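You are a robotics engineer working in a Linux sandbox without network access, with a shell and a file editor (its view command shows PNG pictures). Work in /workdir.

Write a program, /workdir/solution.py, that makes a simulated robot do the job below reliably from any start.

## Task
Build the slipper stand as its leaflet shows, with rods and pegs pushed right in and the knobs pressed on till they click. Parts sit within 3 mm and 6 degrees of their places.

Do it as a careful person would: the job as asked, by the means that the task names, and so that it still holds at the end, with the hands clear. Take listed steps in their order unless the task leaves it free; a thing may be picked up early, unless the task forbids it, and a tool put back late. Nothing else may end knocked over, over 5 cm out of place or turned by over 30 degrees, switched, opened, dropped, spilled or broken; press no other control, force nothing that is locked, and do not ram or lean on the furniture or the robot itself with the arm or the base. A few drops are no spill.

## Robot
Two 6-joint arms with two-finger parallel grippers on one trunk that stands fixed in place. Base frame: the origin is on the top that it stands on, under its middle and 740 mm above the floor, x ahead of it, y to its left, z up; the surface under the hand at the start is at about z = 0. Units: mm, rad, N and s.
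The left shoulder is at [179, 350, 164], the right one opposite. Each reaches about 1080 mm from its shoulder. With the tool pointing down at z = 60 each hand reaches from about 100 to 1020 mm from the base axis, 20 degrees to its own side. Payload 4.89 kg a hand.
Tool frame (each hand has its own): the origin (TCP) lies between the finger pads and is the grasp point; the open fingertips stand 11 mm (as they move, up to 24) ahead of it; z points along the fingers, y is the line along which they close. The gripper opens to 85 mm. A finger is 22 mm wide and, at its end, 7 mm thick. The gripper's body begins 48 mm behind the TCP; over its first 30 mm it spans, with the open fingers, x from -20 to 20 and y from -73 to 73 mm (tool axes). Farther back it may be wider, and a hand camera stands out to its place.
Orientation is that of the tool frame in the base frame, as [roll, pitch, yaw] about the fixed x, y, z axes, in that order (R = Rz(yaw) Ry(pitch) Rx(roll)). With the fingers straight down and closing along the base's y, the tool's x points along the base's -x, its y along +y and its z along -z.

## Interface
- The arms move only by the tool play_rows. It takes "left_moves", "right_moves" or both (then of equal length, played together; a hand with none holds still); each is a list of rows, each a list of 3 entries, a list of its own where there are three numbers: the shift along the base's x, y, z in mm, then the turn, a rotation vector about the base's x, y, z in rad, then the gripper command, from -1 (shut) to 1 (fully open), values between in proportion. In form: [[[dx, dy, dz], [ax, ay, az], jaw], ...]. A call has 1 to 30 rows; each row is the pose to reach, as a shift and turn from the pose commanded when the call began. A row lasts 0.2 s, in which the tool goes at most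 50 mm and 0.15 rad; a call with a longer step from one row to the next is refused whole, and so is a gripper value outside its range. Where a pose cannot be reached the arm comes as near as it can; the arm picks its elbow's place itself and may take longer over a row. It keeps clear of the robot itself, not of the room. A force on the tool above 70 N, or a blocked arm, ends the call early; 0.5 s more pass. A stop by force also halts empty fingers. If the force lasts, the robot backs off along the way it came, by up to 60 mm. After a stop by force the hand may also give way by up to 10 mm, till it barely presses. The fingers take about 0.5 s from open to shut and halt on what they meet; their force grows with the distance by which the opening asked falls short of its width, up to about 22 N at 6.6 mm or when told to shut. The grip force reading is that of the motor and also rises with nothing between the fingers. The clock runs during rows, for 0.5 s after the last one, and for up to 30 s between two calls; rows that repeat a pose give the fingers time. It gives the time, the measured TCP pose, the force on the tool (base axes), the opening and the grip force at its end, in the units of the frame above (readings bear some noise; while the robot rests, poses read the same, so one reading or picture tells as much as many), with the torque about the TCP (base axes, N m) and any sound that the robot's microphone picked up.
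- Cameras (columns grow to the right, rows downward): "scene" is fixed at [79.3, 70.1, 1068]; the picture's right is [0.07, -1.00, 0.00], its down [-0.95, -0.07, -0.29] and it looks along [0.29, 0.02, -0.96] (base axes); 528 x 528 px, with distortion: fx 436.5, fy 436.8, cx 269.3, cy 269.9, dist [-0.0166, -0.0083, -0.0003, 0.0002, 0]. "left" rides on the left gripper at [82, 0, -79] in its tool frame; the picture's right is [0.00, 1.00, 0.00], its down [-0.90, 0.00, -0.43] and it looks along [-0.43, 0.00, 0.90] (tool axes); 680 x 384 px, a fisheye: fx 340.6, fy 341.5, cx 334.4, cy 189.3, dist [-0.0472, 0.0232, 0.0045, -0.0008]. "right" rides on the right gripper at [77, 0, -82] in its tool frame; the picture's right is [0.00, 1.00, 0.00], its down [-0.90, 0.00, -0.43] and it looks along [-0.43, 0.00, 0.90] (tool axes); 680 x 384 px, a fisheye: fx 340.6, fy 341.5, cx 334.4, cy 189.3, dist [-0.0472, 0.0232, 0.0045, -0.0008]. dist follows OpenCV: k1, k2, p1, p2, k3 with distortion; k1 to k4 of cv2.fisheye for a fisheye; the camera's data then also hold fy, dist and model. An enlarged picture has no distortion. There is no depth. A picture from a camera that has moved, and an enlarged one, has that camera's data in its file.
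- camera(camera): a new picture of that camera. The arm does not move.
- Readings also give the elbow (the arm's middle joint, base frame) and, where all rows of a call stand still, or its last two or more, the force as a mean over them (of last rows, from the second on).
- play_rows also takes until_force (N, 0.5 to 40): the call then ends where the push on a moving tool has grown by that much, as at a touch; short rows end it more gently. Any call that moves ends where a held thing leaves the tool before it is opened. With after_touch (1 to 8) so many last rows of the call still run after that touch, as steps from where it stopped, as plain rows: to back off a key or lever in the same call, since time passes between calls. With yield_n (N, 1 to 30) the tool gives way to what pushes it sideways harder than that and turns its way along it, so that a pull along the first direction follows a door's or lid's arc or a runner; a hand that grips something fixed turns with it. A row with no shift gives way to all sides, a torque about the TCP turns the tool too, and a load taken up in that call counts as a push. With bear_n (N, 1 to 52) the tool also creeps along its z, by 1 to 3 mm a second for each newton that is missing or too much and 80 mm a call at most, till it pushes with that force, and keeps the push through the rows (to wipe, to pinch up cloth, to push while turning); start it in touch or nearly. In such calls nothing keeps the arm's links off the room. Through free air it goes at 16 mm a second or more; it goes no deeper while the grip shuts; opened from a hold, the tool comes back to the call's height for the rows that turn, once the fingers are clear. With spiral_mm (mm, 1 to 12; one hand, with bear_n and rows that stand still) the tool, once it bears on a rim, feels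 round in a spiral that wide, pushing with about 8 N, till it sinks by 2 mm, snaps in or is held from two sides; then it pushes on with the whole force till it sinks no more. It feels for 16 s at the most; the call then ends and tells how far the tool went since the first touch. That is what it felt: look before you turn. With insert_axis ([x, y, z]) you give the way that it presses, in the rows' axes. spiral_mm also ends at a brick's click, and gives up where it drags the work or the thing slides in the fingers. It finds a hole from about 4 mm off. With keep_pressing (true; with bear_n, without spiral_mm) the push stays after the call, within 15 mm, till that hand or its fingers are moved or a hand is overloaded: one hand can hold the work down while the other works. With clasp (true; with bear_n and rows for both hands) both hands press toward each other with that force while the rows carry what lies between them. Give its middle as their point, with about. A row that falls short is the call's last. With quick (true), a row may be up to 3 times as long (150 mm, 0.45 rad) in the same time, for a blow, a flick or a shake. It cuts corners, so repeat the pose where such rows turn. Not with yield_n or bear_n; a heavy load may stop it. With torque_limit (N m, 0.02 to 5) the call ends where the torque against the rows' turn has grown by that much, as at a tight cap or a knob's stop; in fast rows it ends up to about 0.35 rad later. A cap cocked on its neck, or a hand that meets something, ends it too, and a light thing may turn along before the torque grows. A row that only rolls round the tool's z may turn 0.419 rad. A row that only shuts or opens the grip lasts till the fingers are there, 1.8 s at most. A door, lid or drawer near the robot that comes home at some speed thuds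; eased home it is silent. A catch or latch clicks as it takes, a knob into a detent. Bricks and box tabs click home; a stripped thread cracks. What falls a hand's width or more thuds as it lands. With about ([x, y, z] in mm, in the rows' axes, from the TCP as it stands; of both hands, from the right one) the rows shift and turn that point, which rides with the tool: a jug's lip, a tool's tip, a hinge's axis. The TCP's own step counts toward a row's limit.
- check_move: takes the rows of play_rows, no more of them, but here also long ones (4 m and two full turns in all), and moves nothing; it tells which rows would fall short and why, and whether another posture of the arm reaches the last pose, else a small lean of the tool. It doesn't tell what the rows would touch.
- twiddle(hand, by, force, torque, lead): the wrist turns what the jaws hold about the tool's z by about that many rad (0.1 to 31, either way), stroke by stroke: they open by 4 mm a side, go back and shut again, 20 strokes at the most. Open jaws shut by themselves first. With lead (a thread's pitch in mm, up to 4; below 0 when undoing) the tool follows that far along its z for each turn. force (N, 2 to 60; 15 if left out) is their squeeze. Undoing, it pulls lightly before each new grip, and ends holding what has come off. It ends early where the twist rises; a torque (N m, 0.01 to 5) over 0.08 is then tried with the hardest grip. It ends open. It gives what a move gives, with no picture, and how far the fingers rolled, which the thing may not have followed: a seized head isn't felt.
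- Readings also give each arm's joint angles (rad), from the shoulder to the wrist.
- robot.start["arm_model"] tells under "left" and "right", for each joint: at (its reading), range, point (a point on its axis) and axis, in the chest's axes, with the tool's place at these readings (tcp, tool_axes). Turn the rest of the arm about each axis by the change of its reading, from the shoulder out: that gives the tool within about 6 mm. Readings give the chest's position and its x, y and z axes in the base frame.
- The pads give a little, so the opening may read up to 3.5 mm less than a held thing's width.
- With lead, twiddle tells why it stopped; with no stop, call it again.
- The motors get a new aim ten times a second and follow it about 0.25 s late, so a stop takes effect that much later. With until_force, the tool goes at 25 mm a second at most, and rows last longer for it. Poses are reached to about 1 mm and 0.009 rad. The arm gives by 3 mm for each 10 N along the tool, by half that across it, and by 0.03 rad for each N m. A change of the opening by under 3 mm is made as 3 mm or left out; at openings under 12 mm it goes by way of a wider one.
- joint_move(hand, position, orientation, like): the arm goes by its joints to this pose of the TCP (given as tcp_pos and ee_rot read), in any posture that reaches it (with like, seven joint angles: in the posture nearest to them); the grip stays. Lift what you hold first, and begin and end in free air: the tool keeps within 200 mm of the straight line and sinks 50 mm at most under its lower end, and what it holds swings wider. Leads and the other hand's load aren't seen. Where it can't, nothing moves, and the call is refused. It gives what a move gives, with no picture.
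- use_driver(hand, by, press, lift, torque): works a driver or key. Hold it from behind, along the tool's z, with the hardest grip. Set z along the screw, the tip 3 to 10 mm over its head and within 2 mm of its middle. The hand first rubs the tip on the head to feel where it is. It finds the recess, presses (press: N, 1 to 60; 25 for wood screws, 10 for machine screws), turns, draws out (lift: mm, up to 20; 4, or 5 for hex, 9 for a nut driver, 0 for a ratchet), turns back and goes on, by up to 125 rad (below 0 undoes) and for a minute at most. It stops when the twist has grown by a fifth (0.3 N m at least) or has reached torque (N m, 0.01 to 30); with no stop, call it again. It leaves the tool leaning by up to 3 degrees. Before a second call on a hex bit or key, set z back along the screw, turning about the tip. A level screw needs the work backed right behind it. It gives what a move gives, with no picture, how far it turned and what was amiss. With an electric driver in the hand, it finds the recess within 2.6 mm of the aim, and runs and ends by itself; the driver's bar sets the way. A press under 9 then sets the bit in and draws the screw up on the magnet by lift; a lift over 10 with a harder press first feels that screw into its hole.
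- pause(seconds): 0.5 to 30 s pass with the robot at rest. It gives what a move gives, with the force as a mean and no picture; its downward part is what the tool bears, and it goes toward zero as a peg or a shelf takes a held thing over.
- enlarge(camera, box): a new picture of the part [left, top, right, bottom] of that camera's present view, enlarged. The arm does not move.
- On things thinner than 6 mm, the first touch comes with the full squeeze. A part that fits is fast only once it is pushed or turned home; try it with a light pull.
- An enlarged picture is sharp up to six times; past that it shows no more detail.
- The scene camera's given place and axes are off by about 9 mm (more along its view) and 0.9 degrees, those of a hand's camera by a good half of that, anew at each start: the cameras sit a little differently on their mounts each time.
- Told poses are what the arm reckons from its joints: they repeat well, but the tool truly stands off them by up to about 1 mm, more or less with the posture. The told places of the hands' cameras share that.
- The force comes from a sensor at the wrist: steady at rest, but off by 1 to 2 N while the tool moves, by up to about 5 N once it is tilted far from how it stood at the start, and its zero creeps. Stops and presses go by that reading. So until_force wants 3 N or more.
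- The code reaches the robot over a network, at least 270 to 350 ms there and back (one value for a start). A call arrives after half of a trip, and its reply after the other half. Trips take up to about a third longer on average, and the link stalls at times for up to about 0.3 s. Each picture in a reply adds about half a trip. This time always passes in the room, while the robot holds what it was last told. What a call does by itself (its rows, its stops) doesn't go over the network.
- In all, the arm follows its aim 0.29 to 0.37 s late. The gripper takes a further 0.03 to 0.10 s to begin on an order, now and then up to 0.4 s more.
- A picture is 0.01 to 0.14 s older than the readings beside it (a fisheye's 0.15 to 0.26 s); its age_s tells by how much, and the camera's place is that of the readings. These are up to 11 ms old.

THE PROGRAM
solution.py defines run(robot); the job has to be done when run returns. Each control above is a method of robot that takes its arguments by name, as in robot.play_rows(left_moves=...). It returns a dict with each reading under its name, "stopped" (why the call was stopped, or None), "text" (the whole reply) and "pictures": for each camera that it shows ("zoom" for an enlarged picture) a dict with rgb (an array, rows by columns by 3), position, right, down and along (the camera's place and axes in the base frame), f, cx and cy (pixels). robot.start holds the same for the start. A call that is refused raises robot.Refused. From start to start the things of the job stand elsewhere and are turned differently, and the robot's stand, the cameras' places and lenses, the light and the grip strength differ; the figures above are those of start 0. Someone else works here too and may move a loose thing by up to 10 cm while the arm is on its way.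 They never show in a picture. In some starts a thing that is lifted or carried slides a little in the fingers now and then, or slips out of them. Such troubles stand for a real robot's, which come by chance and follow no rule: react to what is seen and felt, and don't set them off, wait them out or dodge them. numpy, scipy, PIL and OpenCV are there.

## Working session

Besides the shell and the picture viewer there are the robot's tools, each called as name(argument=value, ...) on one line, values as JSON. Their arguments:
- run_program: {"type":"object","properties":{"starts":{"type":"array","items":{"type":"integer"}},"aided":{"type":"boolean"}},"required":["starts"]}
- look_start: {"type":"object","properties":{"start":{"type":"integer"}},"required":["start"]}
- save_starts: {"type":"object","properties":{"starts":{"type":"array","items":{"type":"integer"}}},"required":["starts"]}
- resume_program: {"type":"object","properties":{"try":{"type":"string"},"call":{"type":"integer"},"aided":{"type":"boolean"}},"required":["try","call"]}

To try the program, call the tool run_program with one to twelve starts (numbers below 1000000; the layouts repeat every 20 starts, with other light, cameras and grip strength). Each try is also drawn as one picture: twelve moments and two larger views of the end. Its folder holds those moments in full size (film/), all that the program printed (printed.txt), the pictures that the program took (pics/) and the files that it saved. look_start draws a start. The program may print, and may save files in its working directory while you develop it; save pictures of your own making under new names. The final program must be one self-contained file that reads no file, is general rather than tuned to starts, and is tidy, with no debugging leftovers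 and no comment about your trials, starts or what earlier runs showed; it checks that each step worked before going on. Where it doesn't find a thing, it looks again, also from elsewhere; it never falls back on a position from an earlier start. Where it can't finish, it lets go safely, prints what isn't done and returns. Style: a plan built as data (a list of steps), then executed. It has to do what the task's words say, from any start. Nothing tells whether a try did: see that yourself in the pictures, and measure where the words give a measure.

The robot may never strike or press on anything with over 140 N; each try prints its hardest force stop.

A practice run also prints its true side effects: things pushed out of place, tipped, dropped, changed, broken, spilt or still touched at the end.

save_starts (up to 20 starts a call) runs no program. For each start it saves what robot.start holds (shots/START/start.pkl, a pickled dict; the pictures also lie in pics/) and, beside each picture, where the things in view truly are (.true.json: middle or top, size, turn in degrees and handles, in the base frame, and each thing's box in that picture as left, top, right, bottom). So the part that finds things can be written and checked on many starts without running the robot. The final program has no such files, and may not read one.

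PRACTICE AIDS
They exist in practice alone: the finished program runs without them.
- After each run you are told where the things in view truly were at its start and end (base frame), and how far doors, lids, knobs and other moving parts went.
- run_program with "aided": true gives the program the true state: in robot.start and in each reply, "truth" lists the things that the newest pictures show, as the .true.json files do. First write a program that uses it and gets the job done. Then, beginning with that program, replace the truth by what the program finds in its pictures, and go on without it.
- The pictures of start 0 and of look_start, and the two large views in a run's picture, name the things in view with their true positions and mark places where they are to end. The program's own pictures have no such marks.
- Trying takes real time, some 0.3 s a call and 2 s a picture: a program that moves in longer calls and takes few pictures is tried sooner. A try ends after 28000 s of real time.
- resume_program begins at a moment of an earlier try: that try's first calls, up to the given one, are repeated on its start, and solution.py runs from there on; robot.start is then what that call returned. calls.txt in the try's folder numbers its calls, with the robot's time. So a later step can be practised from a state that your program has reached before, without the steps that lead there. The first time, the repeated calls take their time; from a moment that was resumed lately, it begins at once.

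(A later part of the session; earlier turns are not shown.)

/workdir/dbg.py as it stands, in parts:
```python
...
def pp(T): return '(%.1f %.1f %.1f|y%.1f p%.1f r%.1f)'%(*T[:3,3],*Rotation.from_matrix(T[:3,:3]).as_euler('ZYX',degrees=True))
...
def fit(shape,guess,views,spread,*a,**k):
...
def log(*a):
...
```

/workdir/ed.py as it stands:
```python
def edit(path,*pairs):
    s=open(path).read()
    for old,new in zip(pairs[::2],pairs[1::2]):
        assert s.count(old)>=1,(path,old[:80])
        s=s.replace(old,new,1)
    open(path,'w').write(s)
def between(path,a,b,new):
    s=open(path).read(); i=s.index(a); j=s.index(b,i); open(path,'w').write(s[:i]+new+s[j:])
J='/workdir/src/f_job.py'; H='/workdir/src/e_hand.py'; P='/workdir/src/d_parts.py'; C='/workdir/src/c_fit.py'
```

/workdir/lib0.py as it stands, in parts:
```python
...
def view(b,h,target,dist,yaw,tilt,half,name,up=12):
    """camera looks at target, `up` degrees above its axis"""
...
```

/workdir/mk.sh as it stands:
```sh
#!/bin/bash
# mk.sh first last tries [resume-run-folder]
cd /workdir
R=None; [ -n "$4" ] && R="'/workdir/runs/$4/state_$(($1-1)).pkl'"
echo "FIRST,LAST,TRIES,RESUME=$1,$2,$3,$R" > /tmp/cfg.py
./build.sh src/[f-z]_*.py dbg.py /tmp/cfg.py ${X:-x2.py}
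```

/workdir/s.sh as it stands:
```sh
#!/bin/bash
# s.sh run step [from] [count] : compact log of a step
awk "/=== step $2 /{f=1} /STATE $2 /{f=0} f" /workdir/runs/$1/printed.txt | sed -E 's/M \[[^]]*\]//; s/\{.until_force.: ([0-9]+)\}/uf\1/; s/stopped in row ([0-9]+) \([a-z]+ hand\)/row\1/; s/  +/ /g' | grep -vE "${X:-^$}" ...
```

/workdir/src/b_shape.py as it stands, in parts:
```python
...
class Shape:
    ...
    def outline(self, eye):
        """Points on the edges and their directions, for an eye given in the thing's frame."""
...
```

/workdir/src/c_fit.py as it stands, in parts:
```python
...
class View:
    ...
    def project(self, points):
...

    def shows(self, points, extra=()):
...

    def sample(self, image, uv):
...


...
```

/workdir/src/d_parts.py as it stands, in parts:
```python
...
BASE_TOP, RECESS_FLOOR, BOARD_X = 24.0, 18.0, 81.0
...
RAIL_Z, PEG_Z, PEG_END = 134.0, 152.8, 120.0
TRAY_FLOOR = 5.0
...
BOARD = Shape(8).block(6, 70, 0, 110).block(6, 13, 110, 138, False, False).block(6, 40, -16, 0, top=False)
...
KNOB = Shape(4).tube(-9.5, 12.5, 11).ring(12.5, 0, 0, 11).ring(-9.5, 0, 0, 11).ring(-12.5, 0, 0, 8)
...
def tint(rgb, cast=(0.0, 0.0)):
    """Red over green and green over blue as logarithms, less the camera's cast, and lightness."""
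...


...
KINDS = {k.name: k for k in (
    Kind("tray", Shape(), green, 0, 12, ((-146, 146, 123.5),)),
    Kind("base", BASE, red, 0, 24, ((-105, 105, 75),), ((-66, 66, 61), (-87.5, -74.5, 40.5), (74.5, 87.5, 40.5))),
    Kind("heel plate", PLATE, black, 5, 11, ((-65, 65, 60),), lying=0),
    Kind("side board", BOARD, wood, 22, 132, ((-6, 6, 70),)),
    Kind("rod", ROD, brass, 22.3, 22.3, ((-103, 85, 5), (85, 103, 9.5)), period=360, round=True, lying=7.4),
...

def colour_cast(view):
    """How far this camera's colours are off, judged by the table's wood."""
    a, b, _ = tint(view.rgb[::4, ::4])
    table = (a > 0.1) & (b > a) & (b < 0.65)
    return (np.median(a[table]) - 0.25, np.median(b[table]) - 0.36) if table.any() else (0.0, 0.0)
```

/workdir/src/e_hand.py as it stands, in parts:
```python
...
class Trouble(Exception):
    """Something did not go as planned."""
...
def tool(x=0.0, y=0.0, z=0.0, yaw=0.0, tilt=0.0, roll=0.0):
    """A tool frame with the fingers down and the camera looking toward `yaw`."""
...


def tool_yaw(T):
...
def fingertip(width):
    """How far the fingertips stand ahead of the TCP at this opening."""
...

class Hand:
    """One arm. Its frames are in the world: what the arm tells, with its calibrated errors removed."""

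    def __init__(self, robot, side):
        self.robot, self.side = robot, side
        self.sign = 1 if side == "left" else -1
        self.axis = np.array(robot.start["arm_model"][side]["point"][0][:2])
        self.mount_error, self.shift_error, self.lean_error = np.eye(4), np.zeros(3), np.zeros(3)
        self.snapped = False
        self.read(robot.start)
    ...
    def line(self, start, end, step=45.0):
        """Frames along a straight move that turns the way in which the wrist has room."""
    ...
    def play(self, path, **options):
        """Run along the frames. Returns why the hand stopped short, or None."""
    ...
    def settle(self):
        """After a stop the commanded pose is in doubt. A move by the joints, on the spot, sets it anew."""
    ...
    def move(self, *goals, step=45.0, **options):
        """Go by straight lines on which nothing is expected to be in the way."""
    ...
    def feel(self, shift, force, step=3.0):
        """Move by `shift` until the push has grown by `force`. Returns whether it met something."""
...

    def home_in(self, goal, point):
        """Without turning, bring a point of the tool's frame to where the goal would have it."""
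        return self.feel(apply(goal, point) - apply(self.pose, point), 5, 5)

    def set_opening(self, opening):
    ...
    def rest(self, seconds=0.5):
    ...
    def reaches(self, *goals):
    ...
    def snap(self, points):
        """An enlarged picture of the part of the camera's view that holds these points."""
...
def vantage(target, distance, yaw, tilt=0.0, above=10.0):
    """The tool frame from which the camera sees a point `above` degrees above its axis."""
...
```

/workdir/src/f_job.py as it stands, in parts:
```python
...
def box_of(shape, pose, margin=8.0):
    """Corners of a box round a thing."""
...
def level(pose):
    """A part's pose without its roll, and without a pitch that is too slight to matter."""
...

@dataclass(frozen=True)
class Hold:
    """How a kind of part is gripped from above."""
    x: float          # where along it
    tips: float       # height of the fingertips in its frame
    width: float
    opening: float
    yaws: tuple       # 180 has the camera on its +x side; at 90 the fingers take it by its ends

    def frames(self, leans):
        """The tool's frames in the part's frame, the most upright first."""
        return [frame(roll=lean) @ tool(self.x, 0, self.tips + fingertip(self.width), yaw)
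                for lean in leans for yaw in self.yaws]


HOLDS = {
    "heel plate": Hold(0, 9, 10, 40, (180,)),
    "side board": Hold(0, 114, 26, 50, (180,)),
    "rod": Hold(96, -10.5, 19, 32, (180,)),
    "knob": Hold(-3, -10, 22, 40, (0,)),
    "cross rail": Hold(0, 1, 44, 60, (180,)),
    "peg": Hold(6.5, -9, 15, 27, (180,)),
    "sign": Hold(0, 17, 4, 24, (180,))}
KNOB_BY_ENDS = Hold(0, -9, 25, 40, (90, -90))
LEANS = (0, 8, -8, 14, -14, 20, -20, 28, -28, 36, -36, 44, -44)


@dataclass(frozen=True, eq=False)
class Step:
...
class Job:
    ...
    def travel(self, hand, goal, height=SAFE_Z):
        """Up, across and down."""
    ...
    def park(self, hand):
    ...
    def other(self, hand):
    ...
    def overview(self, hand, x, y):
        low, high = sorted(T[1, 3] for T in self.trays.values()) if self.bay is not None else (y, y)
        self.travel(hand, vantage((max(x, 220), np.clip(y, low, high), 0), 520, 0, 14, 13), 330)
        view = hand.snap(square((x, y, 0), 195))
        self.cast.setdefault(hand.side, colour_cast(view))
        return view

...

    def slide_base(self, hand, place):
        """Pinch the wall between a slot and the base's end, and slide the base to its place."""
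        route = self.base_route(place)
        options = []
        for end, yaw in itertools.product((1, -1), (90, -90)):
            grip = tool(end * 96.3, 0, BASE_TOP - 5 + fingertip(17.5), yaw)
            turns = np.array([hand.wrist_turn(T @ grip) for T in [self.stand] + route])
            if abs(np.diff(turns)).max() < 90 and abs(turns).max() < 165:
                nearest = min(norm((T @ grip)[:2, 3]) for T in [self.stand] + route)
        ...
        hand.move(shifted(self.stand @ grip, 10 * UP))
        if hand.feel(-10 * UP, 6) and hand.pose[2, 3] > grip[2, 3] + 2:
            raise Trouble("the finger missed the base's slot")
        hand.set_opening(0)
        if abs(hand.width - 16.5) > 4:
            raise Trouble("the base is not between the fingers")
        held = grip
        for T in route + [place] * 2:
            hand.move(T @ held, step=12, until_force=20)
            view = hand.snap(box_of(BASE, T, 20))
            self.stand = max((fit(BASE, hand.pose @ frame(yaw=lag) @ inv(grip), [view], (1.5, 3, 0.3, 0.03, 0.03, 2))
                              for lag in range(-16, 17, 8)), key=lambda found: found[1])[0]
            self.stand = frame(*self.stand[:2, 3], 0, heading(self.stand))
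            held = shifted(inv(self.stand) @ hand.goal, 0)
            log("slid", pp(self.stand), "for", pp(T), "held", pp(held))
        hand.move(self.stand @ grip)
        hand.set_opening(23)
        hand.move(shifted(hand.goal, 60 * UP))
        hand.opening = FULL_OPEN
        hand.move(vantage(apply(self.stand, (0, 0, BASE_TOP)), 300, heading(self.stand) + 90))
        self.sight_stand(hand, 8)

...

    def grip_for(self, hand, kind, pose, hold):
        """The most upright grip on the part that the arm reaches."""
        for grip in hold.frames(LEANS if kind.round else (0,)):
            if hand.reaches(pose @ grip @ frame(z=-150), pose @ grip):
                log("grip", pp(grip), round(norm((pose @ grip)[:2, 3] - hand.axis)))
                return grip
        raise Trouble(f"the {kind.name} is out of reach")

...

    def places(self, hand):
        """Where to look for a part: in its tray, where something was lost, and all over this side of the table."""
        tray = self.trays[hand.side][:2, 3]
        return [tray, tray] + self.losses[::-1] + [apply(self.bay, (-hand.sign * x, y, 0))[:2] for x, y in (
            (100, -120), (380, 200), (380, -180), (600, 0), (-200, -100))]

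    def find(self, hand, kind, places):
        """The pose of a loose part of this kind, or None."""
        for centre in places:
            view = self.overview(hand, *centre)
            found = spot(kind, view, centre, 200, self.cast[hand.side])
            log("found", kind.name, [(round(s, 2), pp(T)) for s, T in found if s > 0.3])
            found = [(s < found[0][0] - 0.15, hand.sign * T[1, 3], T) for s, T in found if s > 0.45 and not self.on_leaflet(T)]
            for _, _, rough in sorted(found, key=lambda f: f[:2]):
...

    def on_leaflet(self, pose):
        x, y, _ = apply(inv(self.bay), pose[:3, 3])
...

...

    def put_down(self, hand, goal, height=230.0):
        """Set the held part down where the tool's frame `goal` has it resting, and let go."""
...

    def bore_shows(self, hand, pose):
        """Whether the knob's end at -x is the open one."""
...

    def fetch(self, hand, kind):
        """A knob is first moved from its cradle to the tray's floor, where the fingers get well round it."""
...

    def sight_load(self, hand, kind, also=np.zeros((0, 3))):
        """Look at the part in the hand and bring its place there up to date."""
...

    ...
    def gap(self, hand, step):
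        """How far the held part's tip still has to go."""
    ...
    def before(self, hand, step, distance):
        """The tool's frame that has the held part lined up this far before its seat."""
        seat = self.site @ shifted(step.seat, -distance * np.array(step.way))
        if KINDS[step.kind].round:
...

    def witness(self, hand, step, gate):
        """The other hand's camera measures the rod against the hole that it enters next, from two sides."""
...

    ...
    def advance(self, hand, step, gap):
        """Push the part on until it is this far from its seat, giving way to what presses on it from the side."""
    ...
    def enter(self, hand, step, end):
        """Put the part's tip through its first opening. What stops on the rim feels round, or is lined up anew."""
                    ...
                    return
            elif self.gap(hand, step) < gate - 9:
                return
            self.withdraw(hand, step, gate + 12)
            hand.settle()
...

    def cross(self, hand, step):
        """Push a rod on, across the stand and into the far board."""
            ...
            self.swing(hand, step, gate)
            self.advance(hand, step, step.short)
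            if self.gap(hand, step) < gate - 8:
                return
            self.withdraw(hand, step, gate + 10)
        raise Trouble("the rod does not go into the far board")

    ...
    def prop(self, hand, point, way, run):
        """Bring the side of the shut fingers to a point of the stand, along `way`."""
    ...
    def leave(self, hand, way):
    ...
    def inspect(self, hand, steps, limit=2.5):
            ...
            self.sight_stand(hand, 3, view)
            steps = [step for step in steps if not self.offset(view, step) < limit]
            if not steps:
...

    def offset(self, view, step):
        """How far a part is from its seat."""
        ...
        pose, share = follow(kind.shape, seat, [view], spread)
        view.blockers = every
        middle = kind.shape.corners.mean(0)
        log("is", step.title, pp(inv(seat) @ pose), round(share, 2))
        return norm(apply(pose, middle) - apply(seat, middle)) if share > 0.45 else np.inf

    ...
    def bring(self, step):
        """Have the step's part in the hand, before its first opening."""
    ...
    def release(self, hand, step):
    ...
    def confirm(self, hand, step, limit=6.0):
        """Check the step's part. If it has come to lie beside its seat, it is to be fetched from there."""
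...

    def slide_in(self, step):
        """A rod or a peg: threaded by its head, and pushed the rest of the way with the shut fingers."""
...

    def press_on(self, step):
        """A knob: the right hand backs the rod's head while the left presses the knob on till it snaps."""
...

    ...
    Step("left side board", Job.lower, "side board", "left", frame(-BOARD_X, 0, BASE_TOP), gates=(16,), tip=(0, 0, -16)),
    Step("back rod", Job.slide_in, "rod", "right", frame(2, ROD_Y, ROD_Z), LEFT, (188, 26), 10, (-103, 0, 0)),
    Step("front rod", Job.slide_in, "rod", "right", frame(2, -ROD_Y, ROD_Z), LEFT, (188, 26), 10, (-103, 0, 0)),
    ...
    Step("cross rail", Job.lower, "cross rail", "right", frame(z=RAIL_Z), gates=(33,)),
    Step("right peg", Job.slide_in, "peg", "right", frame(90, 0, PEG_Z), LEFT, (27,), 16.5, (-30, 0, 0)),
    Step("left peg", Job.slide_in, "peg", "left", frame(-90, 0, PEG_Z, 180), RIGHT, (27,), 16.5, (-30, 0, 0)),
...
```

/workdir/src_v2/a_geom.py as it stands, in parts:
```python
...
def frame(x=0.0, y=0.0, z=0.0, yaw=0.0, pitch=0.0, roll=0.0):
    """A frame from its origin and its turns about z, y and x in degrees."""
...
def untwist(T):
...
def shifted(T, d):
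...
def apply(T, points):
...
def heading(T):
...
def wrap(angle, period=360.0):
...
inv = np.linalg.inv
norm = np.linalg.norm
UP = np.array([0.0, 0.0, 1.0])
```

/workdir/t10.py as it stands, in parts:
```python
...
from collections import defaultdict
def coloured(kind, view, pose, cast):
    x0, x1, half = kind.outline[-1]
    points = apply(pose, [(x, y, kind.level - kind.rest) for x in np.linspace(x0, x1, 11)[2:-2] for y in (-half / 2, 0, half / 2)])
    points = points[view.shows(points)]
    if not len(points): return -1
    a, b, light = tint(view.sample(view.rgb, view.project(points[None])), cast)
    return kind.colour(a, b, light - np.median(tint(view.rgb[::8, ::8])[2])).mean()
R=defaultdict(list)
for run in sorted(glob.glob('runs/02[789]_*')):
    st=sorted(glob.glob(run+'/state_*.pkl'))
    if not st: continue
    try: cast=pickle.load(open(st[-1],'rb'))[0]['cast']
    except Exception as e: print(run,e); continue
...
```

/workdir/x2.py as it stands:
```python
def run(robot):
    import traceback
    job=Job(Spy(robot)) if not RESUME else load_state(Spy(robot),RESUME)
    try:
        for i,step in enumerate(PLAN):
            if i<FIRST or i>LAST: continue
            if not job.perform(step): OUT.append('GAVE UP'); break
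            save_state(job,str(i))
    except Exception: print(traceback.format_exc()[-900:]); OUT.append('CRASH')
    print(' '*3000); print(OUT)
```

```bash
cd /workdir && cp -r src src_v3 && python - <<'E'
from ed import *
# colour check
edit(P,'''def colour_cast(view):''','''def coloured(kind, view, pose, cast):
    """Whether a thing at this pose shows its own colour, as far as it is in view."""
    x0, x1, half = kind.outline[-1]
    points = apply(pose, [(x, y, kind.level - kind.rest) for x in np.linspace(x0, x1, 11)[2:-2] for y in (-half / 2, 0, half / 2)])
    points = points[view.shows(points)]
    if not len(points):
        return False
    a, b, light = tint(view.sample(view.rgb, view.project(points[None])), cast)
    return kind.colour(a, b, light - np.median(tint(view.rgb[::8, ::8])[2])).mean() > 0.2


def colour_cast(view):''')
edit(H,'''    def home_in(self, goal, point):''','''    def placing(self, pose, rolls):
        """The tool's frame that has the held part at this pose. A part that rolls is turned till the fingers are upright."""
        down = inv(self.load)[:3, 2]
        return pose @ frame(roll=-np.degrees(np.arctan2(down[1], -down[2])) * rolls) @ inv(self.load)

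    def home_in(self, goal, point):''',
'''class Hand:
''','''HULL = np.array(list(itertools.product((-40, 0, 40), (-75, -25, 25, 75), (-48, -100, -150)))
                + list(itertools.product((60, 100), (-25, 25), (-55, -100))))


class Hand:
''')
between(J,'@dataclass(frozen=True)\nclass Hold','LEANS =','''@dataclass(frozen=True)
class Hold:
    """How a kind of part is gripped from above."""
    spots: tuple      # where along it, the best first
    tips: float       # height of the fingertips in its frame
    width: float
    opening: float
    yaws: tuple       # 180 has the camera on its +x side; at 90 the fingers take it by its ends

    def frames(self, leans):
        """The tool's frames in the part's frame, the most upright first."""
        return [frame(roll=lean) @ tool(x, 0, self.tips + fingertip(self.width), yaw)
                for lean in leans for x in self.spots for yaw in self.yaws]


HOLDS = {
    "heel plate": Hold((0,), 9, 10, 40, (180,)),
    "side board": Hold((0,), 114, 26, 50, (180,)),
    "rod": Hold((96,), -10.5, 19, 32, (180,)),
    "knob": Hold((-3,), -10, 22, 40, (0,)),
    "cross rail": Hold((0,), 1, 44, 60, (180,)),
    "peg": Hold((6.5,), -9, 15, 27, (180,)),
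    "sign": Hold((0,), 17, 4, 24, (180,))}
RELAY_HOLDS = {
    "rod": Hold((20, -15, -48, -88), -6.5, 10, 24, (180, 0)),
    "knob": Hold((0,), -9, 25, 40, (90, -90)),
    "peg": Hold((12,), -5.5, 15, 27, (180, 0))}
''')
edit(J,'''        low, high = sorted(T[1, 3] for T in self.trays.values()) if self.bay is not None else (y, y)
        self.travel(hand, vantage((max(x, 220), np.clip(y, low, high), 0), 520, 0, 14, 13), 330)
''','''        over = (x, y)
        if self.bay is not None:
            over = np.clip(over, (220, self.trays["right"][1, 3]), (self.bay[0, 3] + 30, self.trays["left"][1, 3]))
        self.travel(hand, vantage((*over, 0), 520, 0, 14, 13), 330)
''',
'''            hand.move(T @ held, step=12, until_force=20)
''','''            self.drag(hand, T @ held)
''',
'''    def slide_base(self, hand, place):''','''    def drag(self, hand, goal):
        """Move with something that rubs on the table and may catch now and then."""
        for _ in range(4):
            caught = hand.play(hand.line(hand.goal, goal, 12), until_force=25)
            hand.settle()
            if not caught:
                return
        raise Trouble("the base does not slide")

    def slide_base(self, hand, place):''',
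'''held = shifted(inv(self.stand) @ hand.goal, 0)''','''held = inv(self.stand) @ hand.goal''')
between(J,'    def grip_for(','    def places(','''    def has_room(self, goal):
        """Whether the gripper's body and camera keep off the table and the stand at this frame of the tool."""
        x, y, z = apply(inv(self.stand) @ goal, HULL).T
        top = 172 if any(step.kind == "side board" for step in self.mounted) else 50
        return (z > np.where((abs(x) < 115) & (abs(y) < 75), top, 22)).all()

    def grip_for(self, hand, kind, pose, hold):
        """The most upright grip on the part that the arm reaches, or None."""
        for grip in hold.frames(LEANS if kind.round else (0,)):
            goal = level(pose) @ grip
            if self.has_room(goal) and hand.reaches(goal @ frame(z=-150), goal, shifted(goal, 40 * UP)):
                log("grip", pp(grip), round(norm(goal[:2, 3] - hand.axis)))
                return grip
        return None

    def locate(self, hand, kind, rough, eye):
        """The true pose of a part that was spotted from `eye`, at whatever height it lies; or None."""
        views, middle = [], rough[:3, 3] + UP * (kind.level - kind.rest)
        tilt = min(np.clip((420 - middle[0]) / 9, 5, 24), (160 + self.bay[0, 3] - middle[0]) / 8)
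        about = frame(*middle, roll=16 * hand.sign * (kind.shape is BOARD))
        for yaw, more in ((0, -8), (-25 * hand.sign, 9)):
            self.travel(hand, about @ vantage((0, 0, 0), 320, yaw, tilt + more, 13), 200)
            views.append(self.snap(hand, box_of(kind.shape, rough, 25)))
        guesses = [(rough, (4, 4, 1.5, 0.3, 0.3, 4))]
        if kind.lying is not None:
            ray = (middle - eye) / (middle - eye)[2]
            for top, roll in itertools.product((TRAY_FLOOR, 0, 13, BASE_TOP), (0,) if kind.round else (0, 18, -18)):
                guess = shifted(rough, ray * (top + kind.lying - rough[2, 3])) @ frame(roll=roll)
                guesses.append((guess, (4, 4, 3, 0.3 if kind.round else 4, 3, 4)))
        best, best_share = None, 0.34
        for guess, spread in guesses:
            pose, share = fit(kind.shape, guess, views, spread)
            if share > best_share + 0.06 and coloured(kind, views[0], pose, self.cast[hand.side]):
                best, best_share = pose, share
            if best_share > 0.65:
                break
        return best

''')
edit(J,'''(100, -120), (380, 200), (380, -180), (600, 0), (-200, -100))]''','''(100, -120), (400, 100), (400, -150), (-200, -100))]''',
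'''if s > 0.45 and not self.on_leaflet(T)]''','''if s > 0.45 and self.within_bounds(T)]''')
between(J,'    def on_leaflet(','    def put_down(','''    def within_bounds(self, pose):
        """Whether this is a place for a loose part: off the leaflet, the walls and the parts that are mounted."""
        x, y, _ = apply(inv(self.bay), pose[:3, 3])
        x_stand, y_stand, _ = apply(inv(self.stand), pose[:3, 3])
        on_stand = abs(x_stand) < 120 and abs(y_stand) < 75 and len(self.mounted) > 1
        return abs(x) < 580 and -260 < y < (135 if abs(x) < 260 else 225) and not on_stand

    def take(self, hand, kind, pose, hold, grip):
        """Grip a part and lift it. It is looked at again on the way, since it may have been moved."""
        if grip is None:
            raise Trouble(f"the {kind.name} is out of reach")
        pose = level(pose)
        hand.opening = hold.opening
        hand.move(pose @ grip @ frame(z=-150), pose @ grip @ frame(z=-45))
        seen, share = fit(kind.shape, pose, [hand.snap(box_of(kind.shape, pose, 15))], (2, 2, 0.3, 0.3, 0.5, 1.5))
        if share < 0.45:
            raise Trouble(f"the {kind.name} is not where it was")
        pose = level(seen)
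        hand.move(pose @ grip @ frame(z=-30))
        if hand.feel(30 * (pose @ grip)[:3, 2], 5, 5):
            log("touched early", untwist(inv(pose @ grip) @ hand.pose))
            if norm((hand.pose - pose @ grip)[:3, 3]) > 8:
                raise Trouble(f"the fingers do not get round the {kind.name}")
            hand.move(hand.goal @ frame(z=-1.5))
        if fit(kind.shape, seen, [hand.snap(box_of(kind.shape, seen))], (1, 1, 0.3, 0.3, 0.5, 0.5))[1] < 0.35:
            raise Trouble(f"the {kind.name} is not where it was")
        hand.set_opening(0)
        log("width", hand.width, "force", hand.force)
        hand.taken_at, hand.hold, hand.load = hand.goal, hold, inv(grip)
        hand.load[[0, 2], 3] = (inv(hand.pose) @ pose)[[0, 2], 3]
        hand.move(shifted(hand.goal, 40 * UP), step=10)
        hand.rest()
        log("width", hand.width, "force", hand.force, hand.torque, "load", pp(hand.load))
        if abs(hand.width - hold.width) > 3:
            raise Trouble(f"the {kind.name} is not in the hand")
        if grip[2, 2] > -0.995:
            hand.move(hand.goal @ frame(z=-80))

''')
between(J,'    def fetch(','    def sight_load(','''    def relay(self, hand, kind, pose):
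        """Move a round part to where the fingers get well round it: a knob to its tray's floor, others before the stand."""
        hold = RELAY_HOLDS[kind.name]
        self.take(hand, kind, pose, hold, self.grip_for(hand, kind, pose, hold))
        if kind.shape is KNOB:
            tray = self.trays[hand.side]
            place = min((tray @ frame(60, 25, TRAY_FLOOR + kind.lying, yaw) for yaw in (0, 180)),
                        key=lambda T: abs(wrap(tool_yaw(hand.placing(T, True)) - tool_yaw(hand.goal))))
            height = 80 if norm((pose - tray)[:2, 3]) < 170 else 230
        else:
            place, height = self.stand @ frame(-45 * hand.sign, -125, kind.lying, 90 + 90 * hand.sign), 230
        pose = self.put_down(hand, hand.placing(place, True), height)
        pose = frame(*pose[:2, 3], place[2, 3], heading(place))
        self.losses.append(pose[:2, 3])
        pose = self.locate(hand, kind, pose, pose[:3, 3] + 300 * UP)
        if pose is None:
            raise Trouble(f"the {kind.name} is not where it was put")
        return pose

    def fetch(self, hand, kind):
        """Find a part and take it as it is to be held for mounting."""
        pose, hold = self.find(hand, kind, self.places(hand)), HOLDS[kind.name]
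        if pose is None:
            raise Trouble(f"no {kind.name} is to be seen")
        grip = None if kind.shape is KNOB else self.grip_for(hand, kind, pose, hold)
        if grip is None and kind.name in RELAY_HOLDS:
            pose = self.relay(hand, kind, pose)
            if kind.shape is KNOB:
                pose = level(pose) @ frame(yaw=180 * self.bore_shows(hand, level(pose)))
            grip = self.grip_for(hand, kind, pose, hold)
        self.take(hand, kind, pose, hold, grip)

''')
between(J,'''        seat = self.site @ shifted(step.seat, -distance''','''    def witness(''','''        return hand.placing(self.site @ shifted(step.seat, -distance * np.array(step.way)), KINDS[step.kind].round)

''')
edit(J,'''            elif self.gap(hand, step) < gate - 9:
                return
''','',
'''            self.advance(hand, step, step.short)
            if self.gap(hand, step) < gate - 8:
                return
''','''            if self.advance(hand, step, step.short):
                return
''',
'''        view.blockers = every
        middle =''','''        there = share > 0.38 and coloured(kind, view, pose, cast)
        view.blockers = every
        middle =''',
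'''if share > 0.45 else np.inf''','''if there else np.inf''',
'''    def offset(self, view, step):''','''    def offset(self, view, step, cast):''',
'''self.offset(view, step) < limit''','''self.offset(view, step, self.cast[hand.side]) < limit''',
'''log("is", step.title, pp(inv(seat) @ pose), round(share, 2))''','''log("is", step.title, pp(inv(seat) @ pose), round(share, 2), there)''')
between(J,'    def slide_in(','    def press_on(','''    def push_in(self, hand, step):
        """Push a rod or a peg the rest of the way with the shut fingers."""
        end = KINDS[step.kind].shape.corners[:, 0].max() + 1.5
        self.prop(hand, apply(step.seat, (end, 0, 0)), step.way, 28)
        self.leave(hand, step.way)

    def thread(self, step):
        """A rod, held by its head, goes through both boards while the other hand's camera watches."""
        hand = self.hands[step.side]
        if step not in self.mounted:
            self.bring(step)
            self.enter(hand, step, step.gates[0] - 20)
            self.cross(hand, step)
            self.release(hand, step)
            self.park(self.other(hand))
        self.push_in(hand, step)
        self.confirm(hand, step)

    def lock(self, step):
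        """A peg goes in while the other hand backs the frame, at the rail's far end or at the peg that is there."""
        hand, back = self.hands[step.side], np.negative(step.way)
        pegged = any(s.kind == "peg" and s is not step for s in self.mounted)
        end, z = (PEG_END, PEG_Z) if pegged else (100, RAIL_Z + 10)
        if step not in self.mounted:
            self.bring(step)
        self.prop(self.other(hand), np.array([end * step.way[0], 0, z]), back, 16)
        if step not in self.mounted:
            self.enter(hand, step, step.short)
            self.release(hand, step)
        self.push_in(hand, step)
        self.leave(self.other(hand), back)
        self.confirm(hand, step)

''')
edit(J,'Job.slide_in, "rod"','Job.thread, "rod"','Job.slide_in, "rod"','Job.thread, "rod"','Job.slide_in, "peg"','Job.lock, "peg"','Job.slide_in, "peg"','Job.lock, "peg"')
E
grep -n "KNOB_BY_ENDS\|on_leaflet" src/*.py; sed -i "s/^def run(robot):/def run(robot):/" x2.py; ./mk.sh 0 14 3; python -c "import solution"
```

```text
(no output)
```

run_program(starts=[14,1,5,16])

```text
start 14: the program ran to its end; ended at 793 s after 416 calls; force stops 0; side effects: none; picture: runs/032_start14/film.png
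truly, at the start (base frame, mm): slipper stand base middle [186.0, -14.0, 12.0], turned -102.0 degrees; heel plate middle [313.0, 254.0, 20.0], turned -90.0 degrees; cross rail middle [319.0, -295.0, 19.0], turned 90.0 degrees; slipper sign middle [361.0, -256.0, 22.0], turned -90.0 degrees; side board middle [307.0, 427.0, 86.0], turned -90.0 degrees; brass rod middle [180.0, -318.0, 22.0], turned 0.0 degrees; locking peg middle [188.0, 234.0, 22.0], turned -179.0 degrees; side board middle [307.0, 366.0, 86.0], turned -90.0 degrees; brass rod middle [225.0, -318.0, 22.0], turned 0.0 degrees; locking peg middle [361.0, -396.0, 22.0], turned -172.0 degrees; rod knob middle [188.0, 397.0, 22.0], turned 0.0 degrees; rod knob middle [188.0, 327.0, 22.0], turned 0.0 degrees; slipper stand leaflet middle [495.0, 0.0, 133.0], turned -90.0 degrees; rod tray middle [273.0, -316.0, 10.0], turned -90.0 degrees
truly, at the end (base frame, mm): slipper stand base middle [281.0, 1.0, 12.0], turned -89.0 degrees; heel plate middle [281.0, 0.0, 33.0], turned -89.0 degrees; cross rail middle [319.0, -295.0, 19.0], turned 90.0 degrees; slipper sign middle [361.0, -255.0, 22.0], turned -90.0 degrees; side board middle [279.0, 82.0, 88.0], turned -89.0 degrees; brass rod middle [154.0, -48.0, 8.0], turned 149.0 degrees; locking peg middle [188.0, 234.0, 22.0], turned -180.0 degrees; side board middle [282.0, -75.0, 88.0], turned -89.0 degrees; brass rod middle [334.0, -1.0, 116.0], turned 180.0 degrees; locking peg middle [361.0, -395.0, 22.0], turned -180.0 degrees; rod knob middle [189.0, 397.0, 22.0], turned 0.0 degrees; rod knob middle [188.0, 327.0, 22.0], turned 0.0 degrees; rod tray middle [273.0, -316.0, 10.0], turned -90.0 degrees; board tray middle [272.0, 315.0, 11.0], turned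 -90.0 degrees; slipper stand leaflet middle [495.0, 0.0, 133.0], turned -90.0 degrees
                                                                                                                                                                                                                                                                                                                                                                                                                                                                                                                                                                                                                                                                                                                                                                                                                                                                                                                                                                                                                                                                                                                                                                                                                                                                                                                                                                                                                                                                                                                                                                                                                                                                                                                                                                                                                                                                                                                                                                                                                                                                                                                                                                                                                                                                                                                                                                               
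['0:base is not where it was', '4:fingers do not get round rod', '5:fingers do not get round rod', '5:fingers do not get round rod', '5:fingers do not get round rod', '5:fingers do not get round rod', 'GAVE UP']

start 1: the program ran to its end; ended at 974 s after 577 calls; force stops 0; side effects: none; picture: runs/032_start1/film.png
truly, at the start (base frame, mm): slipper stand base middle [236.0, 58.0, 12.0], turned -25.0 degrees; heel plate middle [409.0, 282.0, 20.0], turned -87.0 degrees; cross rail middle [424.0, -205.0, 19.0], turned -72.0 degrees; slipper sign middle [487.0, -224.0, 22.0], turned -87.0 degrees; side board middle [394.0, 454.0, 86.0], turned -87.0 degrees; brass rod middle [310.0, -297.0, 22.0], turned 3.0 degrees; locking peg middle [285.0, 255.0, 22.0], turned -176.0 degrees; side board middle [397.0, 394.0, 86.0], turned -87.0 degrees; brass rod middle [355.0, -294.0, 22.0], turned 3.0 degrees; locking peg middle [495.0, -364.0, 22.0], turned -169.0 degrees; rod knob middle [277.0, 417.0, 22.0], turned 4.0 degrees; rod knob middle [281.0, 347.0, 22.0], turned 4.0 degrees; slipper stand leaflet middle [605.0, 38.0, 133.0], turned -87.0 degrees; rod tray middle [402.0, -289.0, 10.0], turned -87.0 degrees; board tray middle [365.0, 340.0, 11.0], turned -87.0 degrees
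truly, at the end (base frame, mm): slipper stand base middle [397.0, 27.0, 12.0], turned -86.0 degrees; heel plate middle [396.0, 26.0, 33.0], turned -86.0 degrees; cross rail middle [396.0, 26.0, 141.0], turned -86.0 degrees; slipper sign middle [397.0, 26.0, 155.0], turned -87.0 degrees; side board middle [391.0, 107.0, 88.0], turned -86.0 degrees; brass rod middle [342.0, 20.0, 115.0], turned 4.0 degrees; locking peg middle [391.0, 116.0, 152.0], turned -177.0 degrees; side board middle [402.0, -54.0, 88.0], turned -86.0 degrees; brass rod middle [451.0, 27.0, 115.0], turned 4.0 degrees; locking peg middle [402.0, -64.0, 152.0], turned -176.0 degrees; rod knob middle [336.0, 122.0, 115.0], turned -176.0 degrees; rod knob middle [444.0, 129.0, 115.0], turned -176.0 degrees; board tray middle [365.0, 340.0, 11.0], turned -87.0 degrees; rod tray middle [402.0, -289.0, 10.0], turned -87.0 degrees; slipper stand leaflet middle [605.0, 38.0, 133.0], turned -87.0 degrees
                                                                                                                                                                                                                                                                                                                                                                                                                                                                                                                                                                                                                                                                                                                                                                                                                                                                                                                                                                                                                                                                                                                                                                                                                                                                                                                                                                                                                                                                         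                                                                                                                                                                                                                                                                                                                                                                                                                                                                                                                                                                                                                                                                                                                                                                                                                                                                                                                                                                                                                                                                                                                       
[]

start 5: the program ran to its end; ended at 783 s after 471 calls; force stops 0; side effects: none; picture: runs/032_start5/film.png
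truly, at the start (base frame, mm): slipper stand base middle [220.0, 78.0, 12.0], turned -74.0 degrees; heel plate middle [381.0, 322.0, 20.0], turned -93.0 degrees; cross rail middle [340.0, -333.0, 19.0], turned -92.0 degrees; slipper sign middle [398.0, -190.0, 22.0], turned -93.0 degrees; side board middle [387.0, 494.0, 86.0], turned -94.0 degrees; brass rod middle [214.0, -241.0, 22.0], turned -3.0 degrees; locking peg middle [255.0, 310.0, 22.0], turned 177.0 degrees; side board middle [383.0, 435.0, 86.0], turned -93.0 degrees; brass rod middle [259.0, -243.0, 22.0], turned -3.0 degrees; locking peg middle [390.0, -329.0, 22.0], turned -175.0 degrees; rod knob middle [266.0, 472.0, 22.0], turned -3.0 degrees; rod knob middle [262.0, 403.0, 22.0], turned -3.0 degrees; slipper stand leaflet middle [547.0, 57.0, 133.0], turned -93.0 degrees; board tray middle [345.0, 385.0, 11.0], turned -94.0 degrees; rod tray middle [307.0, -244.0, 10.0], turned -93.0 degrees
truly, at the end (base frame, mm): slipper stand base middle [338.0, 70.0, 12.0], turned -94.0 degrees; heel plate middle [338.0, 71.0, 33.0], turned -94.0 degrees; cross rail middle [340.0, -333.0, 19.0], turned -92.0 degrees; slipper sign middle [398.0, -189.0, 22.0], turned -93.0 degrees; side board middle [344.0, 151.0, 88.0], turned -94.0 degrees; brass rod middle [392.0, 62.0, 115.0], turned 176.0 degrees; locking peg middle [256.0, 310.0, 22.0], turned 176.0 degrees; side board middle [333.0, -11.0, 88.0], turned -94.0 degrees; brass rod middle [285.0, 71.0, 115.0], turned 176.0 degrees; locking peg middle [390.0, -329.0, 22.0], turned 177.0 degrees; rod knob middle [266.0, 473.0, 22.0], turned -3.0 degrees; rod knob middle [451.0, 214.0, 11.0], turned -3.0 degrees; slipper stand leaflet middle [547.0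, 57.0, 133.0], turned -93.0 degrees; rod tray middle [307.0, -244.0, 10.0], turned -93.0 degrees; board tray middle [345.0, 385.0, 11.0], turned -94.0 degrees
                                                                                                                                                                                                                                                                                                                                                                                                                                                                                                                                                                                                                                                                                                                                                                                                                                                                                                                                                                                                                                                                                                                                                                                                                                                                                                                                                                                                                                                                                                                                                                                                                                                                                                                                                                                                                                                                                                                                                                                                                                                                                                                                                                                                                                                                                                                                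                                                                                                                                                
['6:knob does not go in', '6:knob did not snap on', '6:knob did not snap on', '6:knob did not snap on', 'GAVE UP']

start 16: the program ran to its end; ended at 938 s after 571 calls; force stops 0; side effects: none; picture: runs/032_start16/film.png
truly, at the start (base frame, mm): slipper stand base middle [221.0, 122.0, 12.0], turned 84.0 degrees; heel plate middle [361.0, 371.0, 20.0], turned -88.0 degrees; cross rail middle [363.0, -199.0, 20.0], turned -88.0 degrees; slipper sign middle [431.0, -136.0, 22.0], turned -88.0 degrees; side board middle [349.0, 543.0, 86.0], turned -88.0 degrees; brass rod middle [253.0, -206.0, 22.0], turned 2.0 degrees; locking peg middle [237.0, 346.0, 22.0], turned -177.0 degrees; side board middle [352.0, 483.0, 86.0], turned -88.0 degrees; brass rod middle [298.0, -204.0, 22.0], turned 2.0 degrees; locking peg middle [436.0, -276.0, 22.0], turned -169.0 degrees; rod knob middle [231.0, 509.0, 22.0], turned 3.0 degrees; rod knob middle [234.0, 439.0, 22.0], turned 3.0 degrees; board tray middle [319.0, 430.0, 11.0], turned -88.0 degrees; slipper stand leaflet middle [554.0, 124.0, 133.0], turned -88.0 degrees; rod tray middle [345.0, -200.0, 10.0], turned -88.0 degrees
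truly, at the end (base frame, mm): slipper stand base middle [342.0, 122.0, 12.0], turned -93.0 degrees; heel plate middle [342.0, 122.0, 33.0], turned -93.0 degrees; cross rail middle [342.0, 121.0, 141.0], turned -92.0 degrees; slipper sign middle [341.0, 122.0, 155.0], turned -92.0 degrees; side board middle [345.0, 203.0, 88.0], turned -93.0 degrees; brass rod middle [287.0, 122.0, 115.0], turned -3.0 degrees; locking peg middle [345.0, 211.0, 152.0], turned -1.0 degrees; side board middle [338.0, 41.0, 88.0], turned -93.0 degrees; brass rod middle [395.0, 117.0, 115.0], turned -3.0 degrees; locking peg middle [338.0, 31.0, 152.0], turned -3.0 degrees; rod knob middle [292.0, 225.0, 115.0], turned 177.0 degrees; rod knob middle [400.0, 220.0, 115.0], turned 177.0 degrees; board tray middle [319.0, 430.0, 11.0], turned -88.0 degrees; rod tray middle [345.0, -200.0, 10.0], turned -88.0 degrees; slipper stand leaflet middle [554.0, 124.0, 133.0], turned -88.0 degrees
                                                                                                                                                                                                                                                                                                                                                                                                                                                                                                                                                                                                                                                                                                                                                                                                                                                                                                                                                                                                                                                                                                                                                                                                                                                                                                                                                                                                                                                                        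                                                                                                                                                                                                                                                                                                                                                                                                                                                                                                                                                                                                                                                                                                                                                                                                                                                                                                                                                                                                                                                                                                                        
[]
```

```bash
cd /workdir && X='zzz' W=140 ./s.sh 032_start14 4 1 75 | cut -c1-140
```

```text
=== step 4 back rod
 #179 l n10 [379.1, 332.0, 330.4] F [-0.2, -0.4, 0.7] w 85.2 
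 #180 r n3 [338.2, -314.2, 422.2] F [-1.0, 0.3, -0.5] w 84.9 
found rod [(0.74, '(181.5 -318.5 22.3|y-90.0 p0.0 r0.0)'), (0.69, '(226.5 -318.5 22.3|y-90.0 p0.0 r0.0)'), (0.35, '(156.0 -321.5 22.3|y-75.0
 #182 r n5 [252.2, -318.3, 242.7] F [-0.9, 0.1, 0.0] w 84.9 
 #184 r n6 [301.5, -261.9, 212.2] F [-1.2, 0.7, 0.5] w 84.9 
 fit095 ROD (180.8 -317.8 22.6|y-90.1 p-0.1 r0.0) 0.53
 fit096 ROD (180.5 -317.8 21.6|y-89.9 p-0.9 r-0.0) 0.52
 fit097 ROD (180.4 -318.4 20.8|y-89.9 p0.1 r0.0) 0.38
 fit098 ROD (180.7 -317.5 22.3|y-89.8 p-1.0 r-0.0) 0.59
 fit099 ROD (181.0 -317.7 23.2|y-90.1 p-0.1 r0.0) 0.63
grip (-88.0 2.4 17.2|y-0.0 p0.0 r172.0) 227
 #220 r n16 [188.7, -229.7, 84.0] F [-0.5, 0.4, 0.6] w 23.9 
 fit100 ROD (180.2 -318.5 22.3|y-90.2 p-0.1 r0.0) 0.84
 #222 r n1 [186.8, -230.7, 69.7] F [-0.9, 0.3, 0.3] w 23.9 
 #223 r n7 uf5 [182.5, -230.6, 39.5] F [-0.6, -0.2, 0.6] w 23.9 
 fit101 ROD (180.2 -318.5 22.3|y-90.0 p-0.1 r0.0) 0.86
 #225 r n3 [182.5, -230.6, 39.6] F [-0.4, 0.0, 0.8] w 9.9 
width 9.9 force [-0.4 0. 0.8]
 #226 r n4 [182.0, -230.4, 79.4] F [0.0, 0.1, -0.8] w 9.9 
width 9.9 force [ 0. -0.4 -1.1] [ 0.15 0.01 -0.02] load (87.9 -0.0 17.3|y0.0 p0.0 r-172.0)
 #228 r n2 [193.4, -230.6, 158.9] F [-1.3, -0.1, -0.9] w 9.9 
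 #229 r n13 [154.9, 39.5, 60.1] F [0.0, 0.0, -0.1] w 9.6 
 #230 r n10 uf4 [155.2, 39.5, 25.0] F [-0.3, 0.6, 0.4] w 9.6 row10: TOUCH
 #231 r n3 [155.2, 39.3, 25.0] F [-0.7, 0.0, 0.4] w 24.8 
 #232 r n1 [155.1, 39.4, 64.9] F [-0.1, -0.4, -0.4] w 24.8 
 #234 r n18 [227.3, -48.7, 228.0] F [-0.6, 0.8, -0.1] w 24.8 
 #236 r n7 [276.5, 7.8, 197.7] F [-2.0, 1.1, 0.7] w 24.8 
 fit102 ROD (155.5 -49.1 8.5|y-89.8 p-0.6 r0.0) 0.83
grip (96.0 -4.5 12.4|y0.0 p0.0 r-160.0) 290
 #239 r n16 [135.9, -144.7, 63.5] F [1.0, -0.8, -0.2] w 31.6 
 fit103 ROD (154.0 -47.6 8.4|y-89.1 p-0.2 r-0.0) 0.80
 #241 r n1 [140.7, -144.1, 49.5] F [0.6, 0.2, 0.6] w 31.6 
 #242 r n6 uf5 [148.0, -143.5, 29.3] F [0.8, -0.7, 1.3] w 31.6 row6: TOUCH
touched early [-0.19 -0.02 -9.04 0. -0. 0. ]
back rod: the fingers do not get round the rod
TROUBLE the fingers do not get round the rod
 #245 r n3 [148.0, -143.5, 29.7] F [1.3, -0.4, 1.7] w 39.7 
 #246 r n20 uf15 [147.2, -143.9, 146.8] F [1.0, -0.3, -0.1] w 39.7 
 #247 r n14 uf15 [147.5, -144.2, 229.5] F [1.3, -1.1, -0.3] w 39.7 
=== step 4 back rod
 #249 r n18 [338.4, -314.2, 422.4] F [-0.8, 0.9, 0.4] w 39.7 
found rod [(0.68, '(226.5 -318.5 22.3|y-90.0 p0.0 r0.0)'), (0.47, '(156.0 -240.5 22.3|y88.5 p0.0 r0.0)'), (0.37, '(252.0 -122.0 22.3|y-166.5
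 #251 r n5 [287.7, -318.6, 245.4] F [-1.3, 0.5, 0.2] w 39.7 
 #253 r n6 [339.5, -265.9, 217.4] F [-1.8, 0.2, 0.8] w 39.7 
 fit104 ROD (225.8 -317.9 22.6|y-90.1 p-0.0 r0.0) 0.68
grip (96.0 3.2 12.8|y0.0 p0.0 r166.0) 169
 #260 r n16 [239.5, -414.1, 79.3] F [-0.6, 0.1, 0.5] w 31.6 
 fit105 ROD (225.9 -318.4 22.6|y-90.1 p-0.0 r-0.0) 0.70
 #262 r n1 [236.1, -414.6, 64.6] F [-0.8, 0.7, 0.7] w 31.6 
 #263 r n7 uf5 [229.0, -414.7, 36.2] F [-0.7, 0.3, 0.0] w 31.6 
 fit106 ROD (225.8 -318.6 22.6|y-90.1 p-0.1 r-0.0) 0.82
 #265 r n3 [229.0, -414.6, 36.2] F [-1.3, 0.1, 0.3] w 18.9 
width 18.9 force [-1.3 0.1 0.3]
 #266 r n4 [228.3, -414.1, 76.0] F [-1.0, 0.3, 0.0] w 18.9 
width 18.9 force [-0.9 0.6 -0.1] [-0.13 -0.12 0.02] load (-96.2 0.0 13.9|y-0.0 p0.0 r-166.0)
 #268 r n2 [248.2, -414.1, 153.9] F [-0.7, 0.3, -0.6] w 18.9 
 #269 r n8 [340.5, -315.9, 130.7] F [-0.7, 0.4, -0.4] w 18.3 
 fit107 ROD~ (338.9 -220.3 116.3|y-89.2 p-0.5 r14.0) 0.78
 fit108 ROD (338.8 -221.1 116.3|y-89.3 p-1.3 r14.0) 0.79
load (-96.3 0.1 13.7|y0.1 p0.4 r-166.0) 0.78
 #272 l n19 [281.5, -77.8, 203.0] F [-1.0, -0.3, 0.6] w 85.2 
 fit109 BOARD~ (283.4 -82.1 24.4|y-89.0 p-0.5 r0.4) 0.44
 fit110 BOARD (282.7 -80.5 23.5|y-89.2 p0.0 r0.2) 0.85
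board off [-1.37 -0.5 -0.27] 0.85
 #274 l n9 [373.9, -76.2, 211.4] F [0.5, -0.8, 0.0] w 85.2 
 fit111 BOARD~ (283.2 -81.5 24.0|y-88.9 p-0.3 r0.2) 0.73
 fit112 BOARD (282.3 -80.7 24.0|y-88.8 p0.2 r-0.2) 0.76
board off [-1.02 0.01 0.23] 0.73
 fit113 ROD (339.6 -221.5 113.0|y-89.1 p-1.3 r14.0) 0.92
witness [118.41 54.45 110.64] own [117.25 53.97 115.32] 0.92
 #276 r n2 [339.9, -294.4, 131.7] F [-0.3, -0.3, -1.1] w 18.3 
 fit114 ROD~ (338.5 -199.9 115.9|y-89.4 p-0.3 r14.0) 0.56
 fit115 ROD (338.4 -199.1 116.9|y-89.4 p-1.4 r14.0) 0.92
load (-95.7 -0.2 16.0|y0.3 p2.3 r-166.0) 0.92
```

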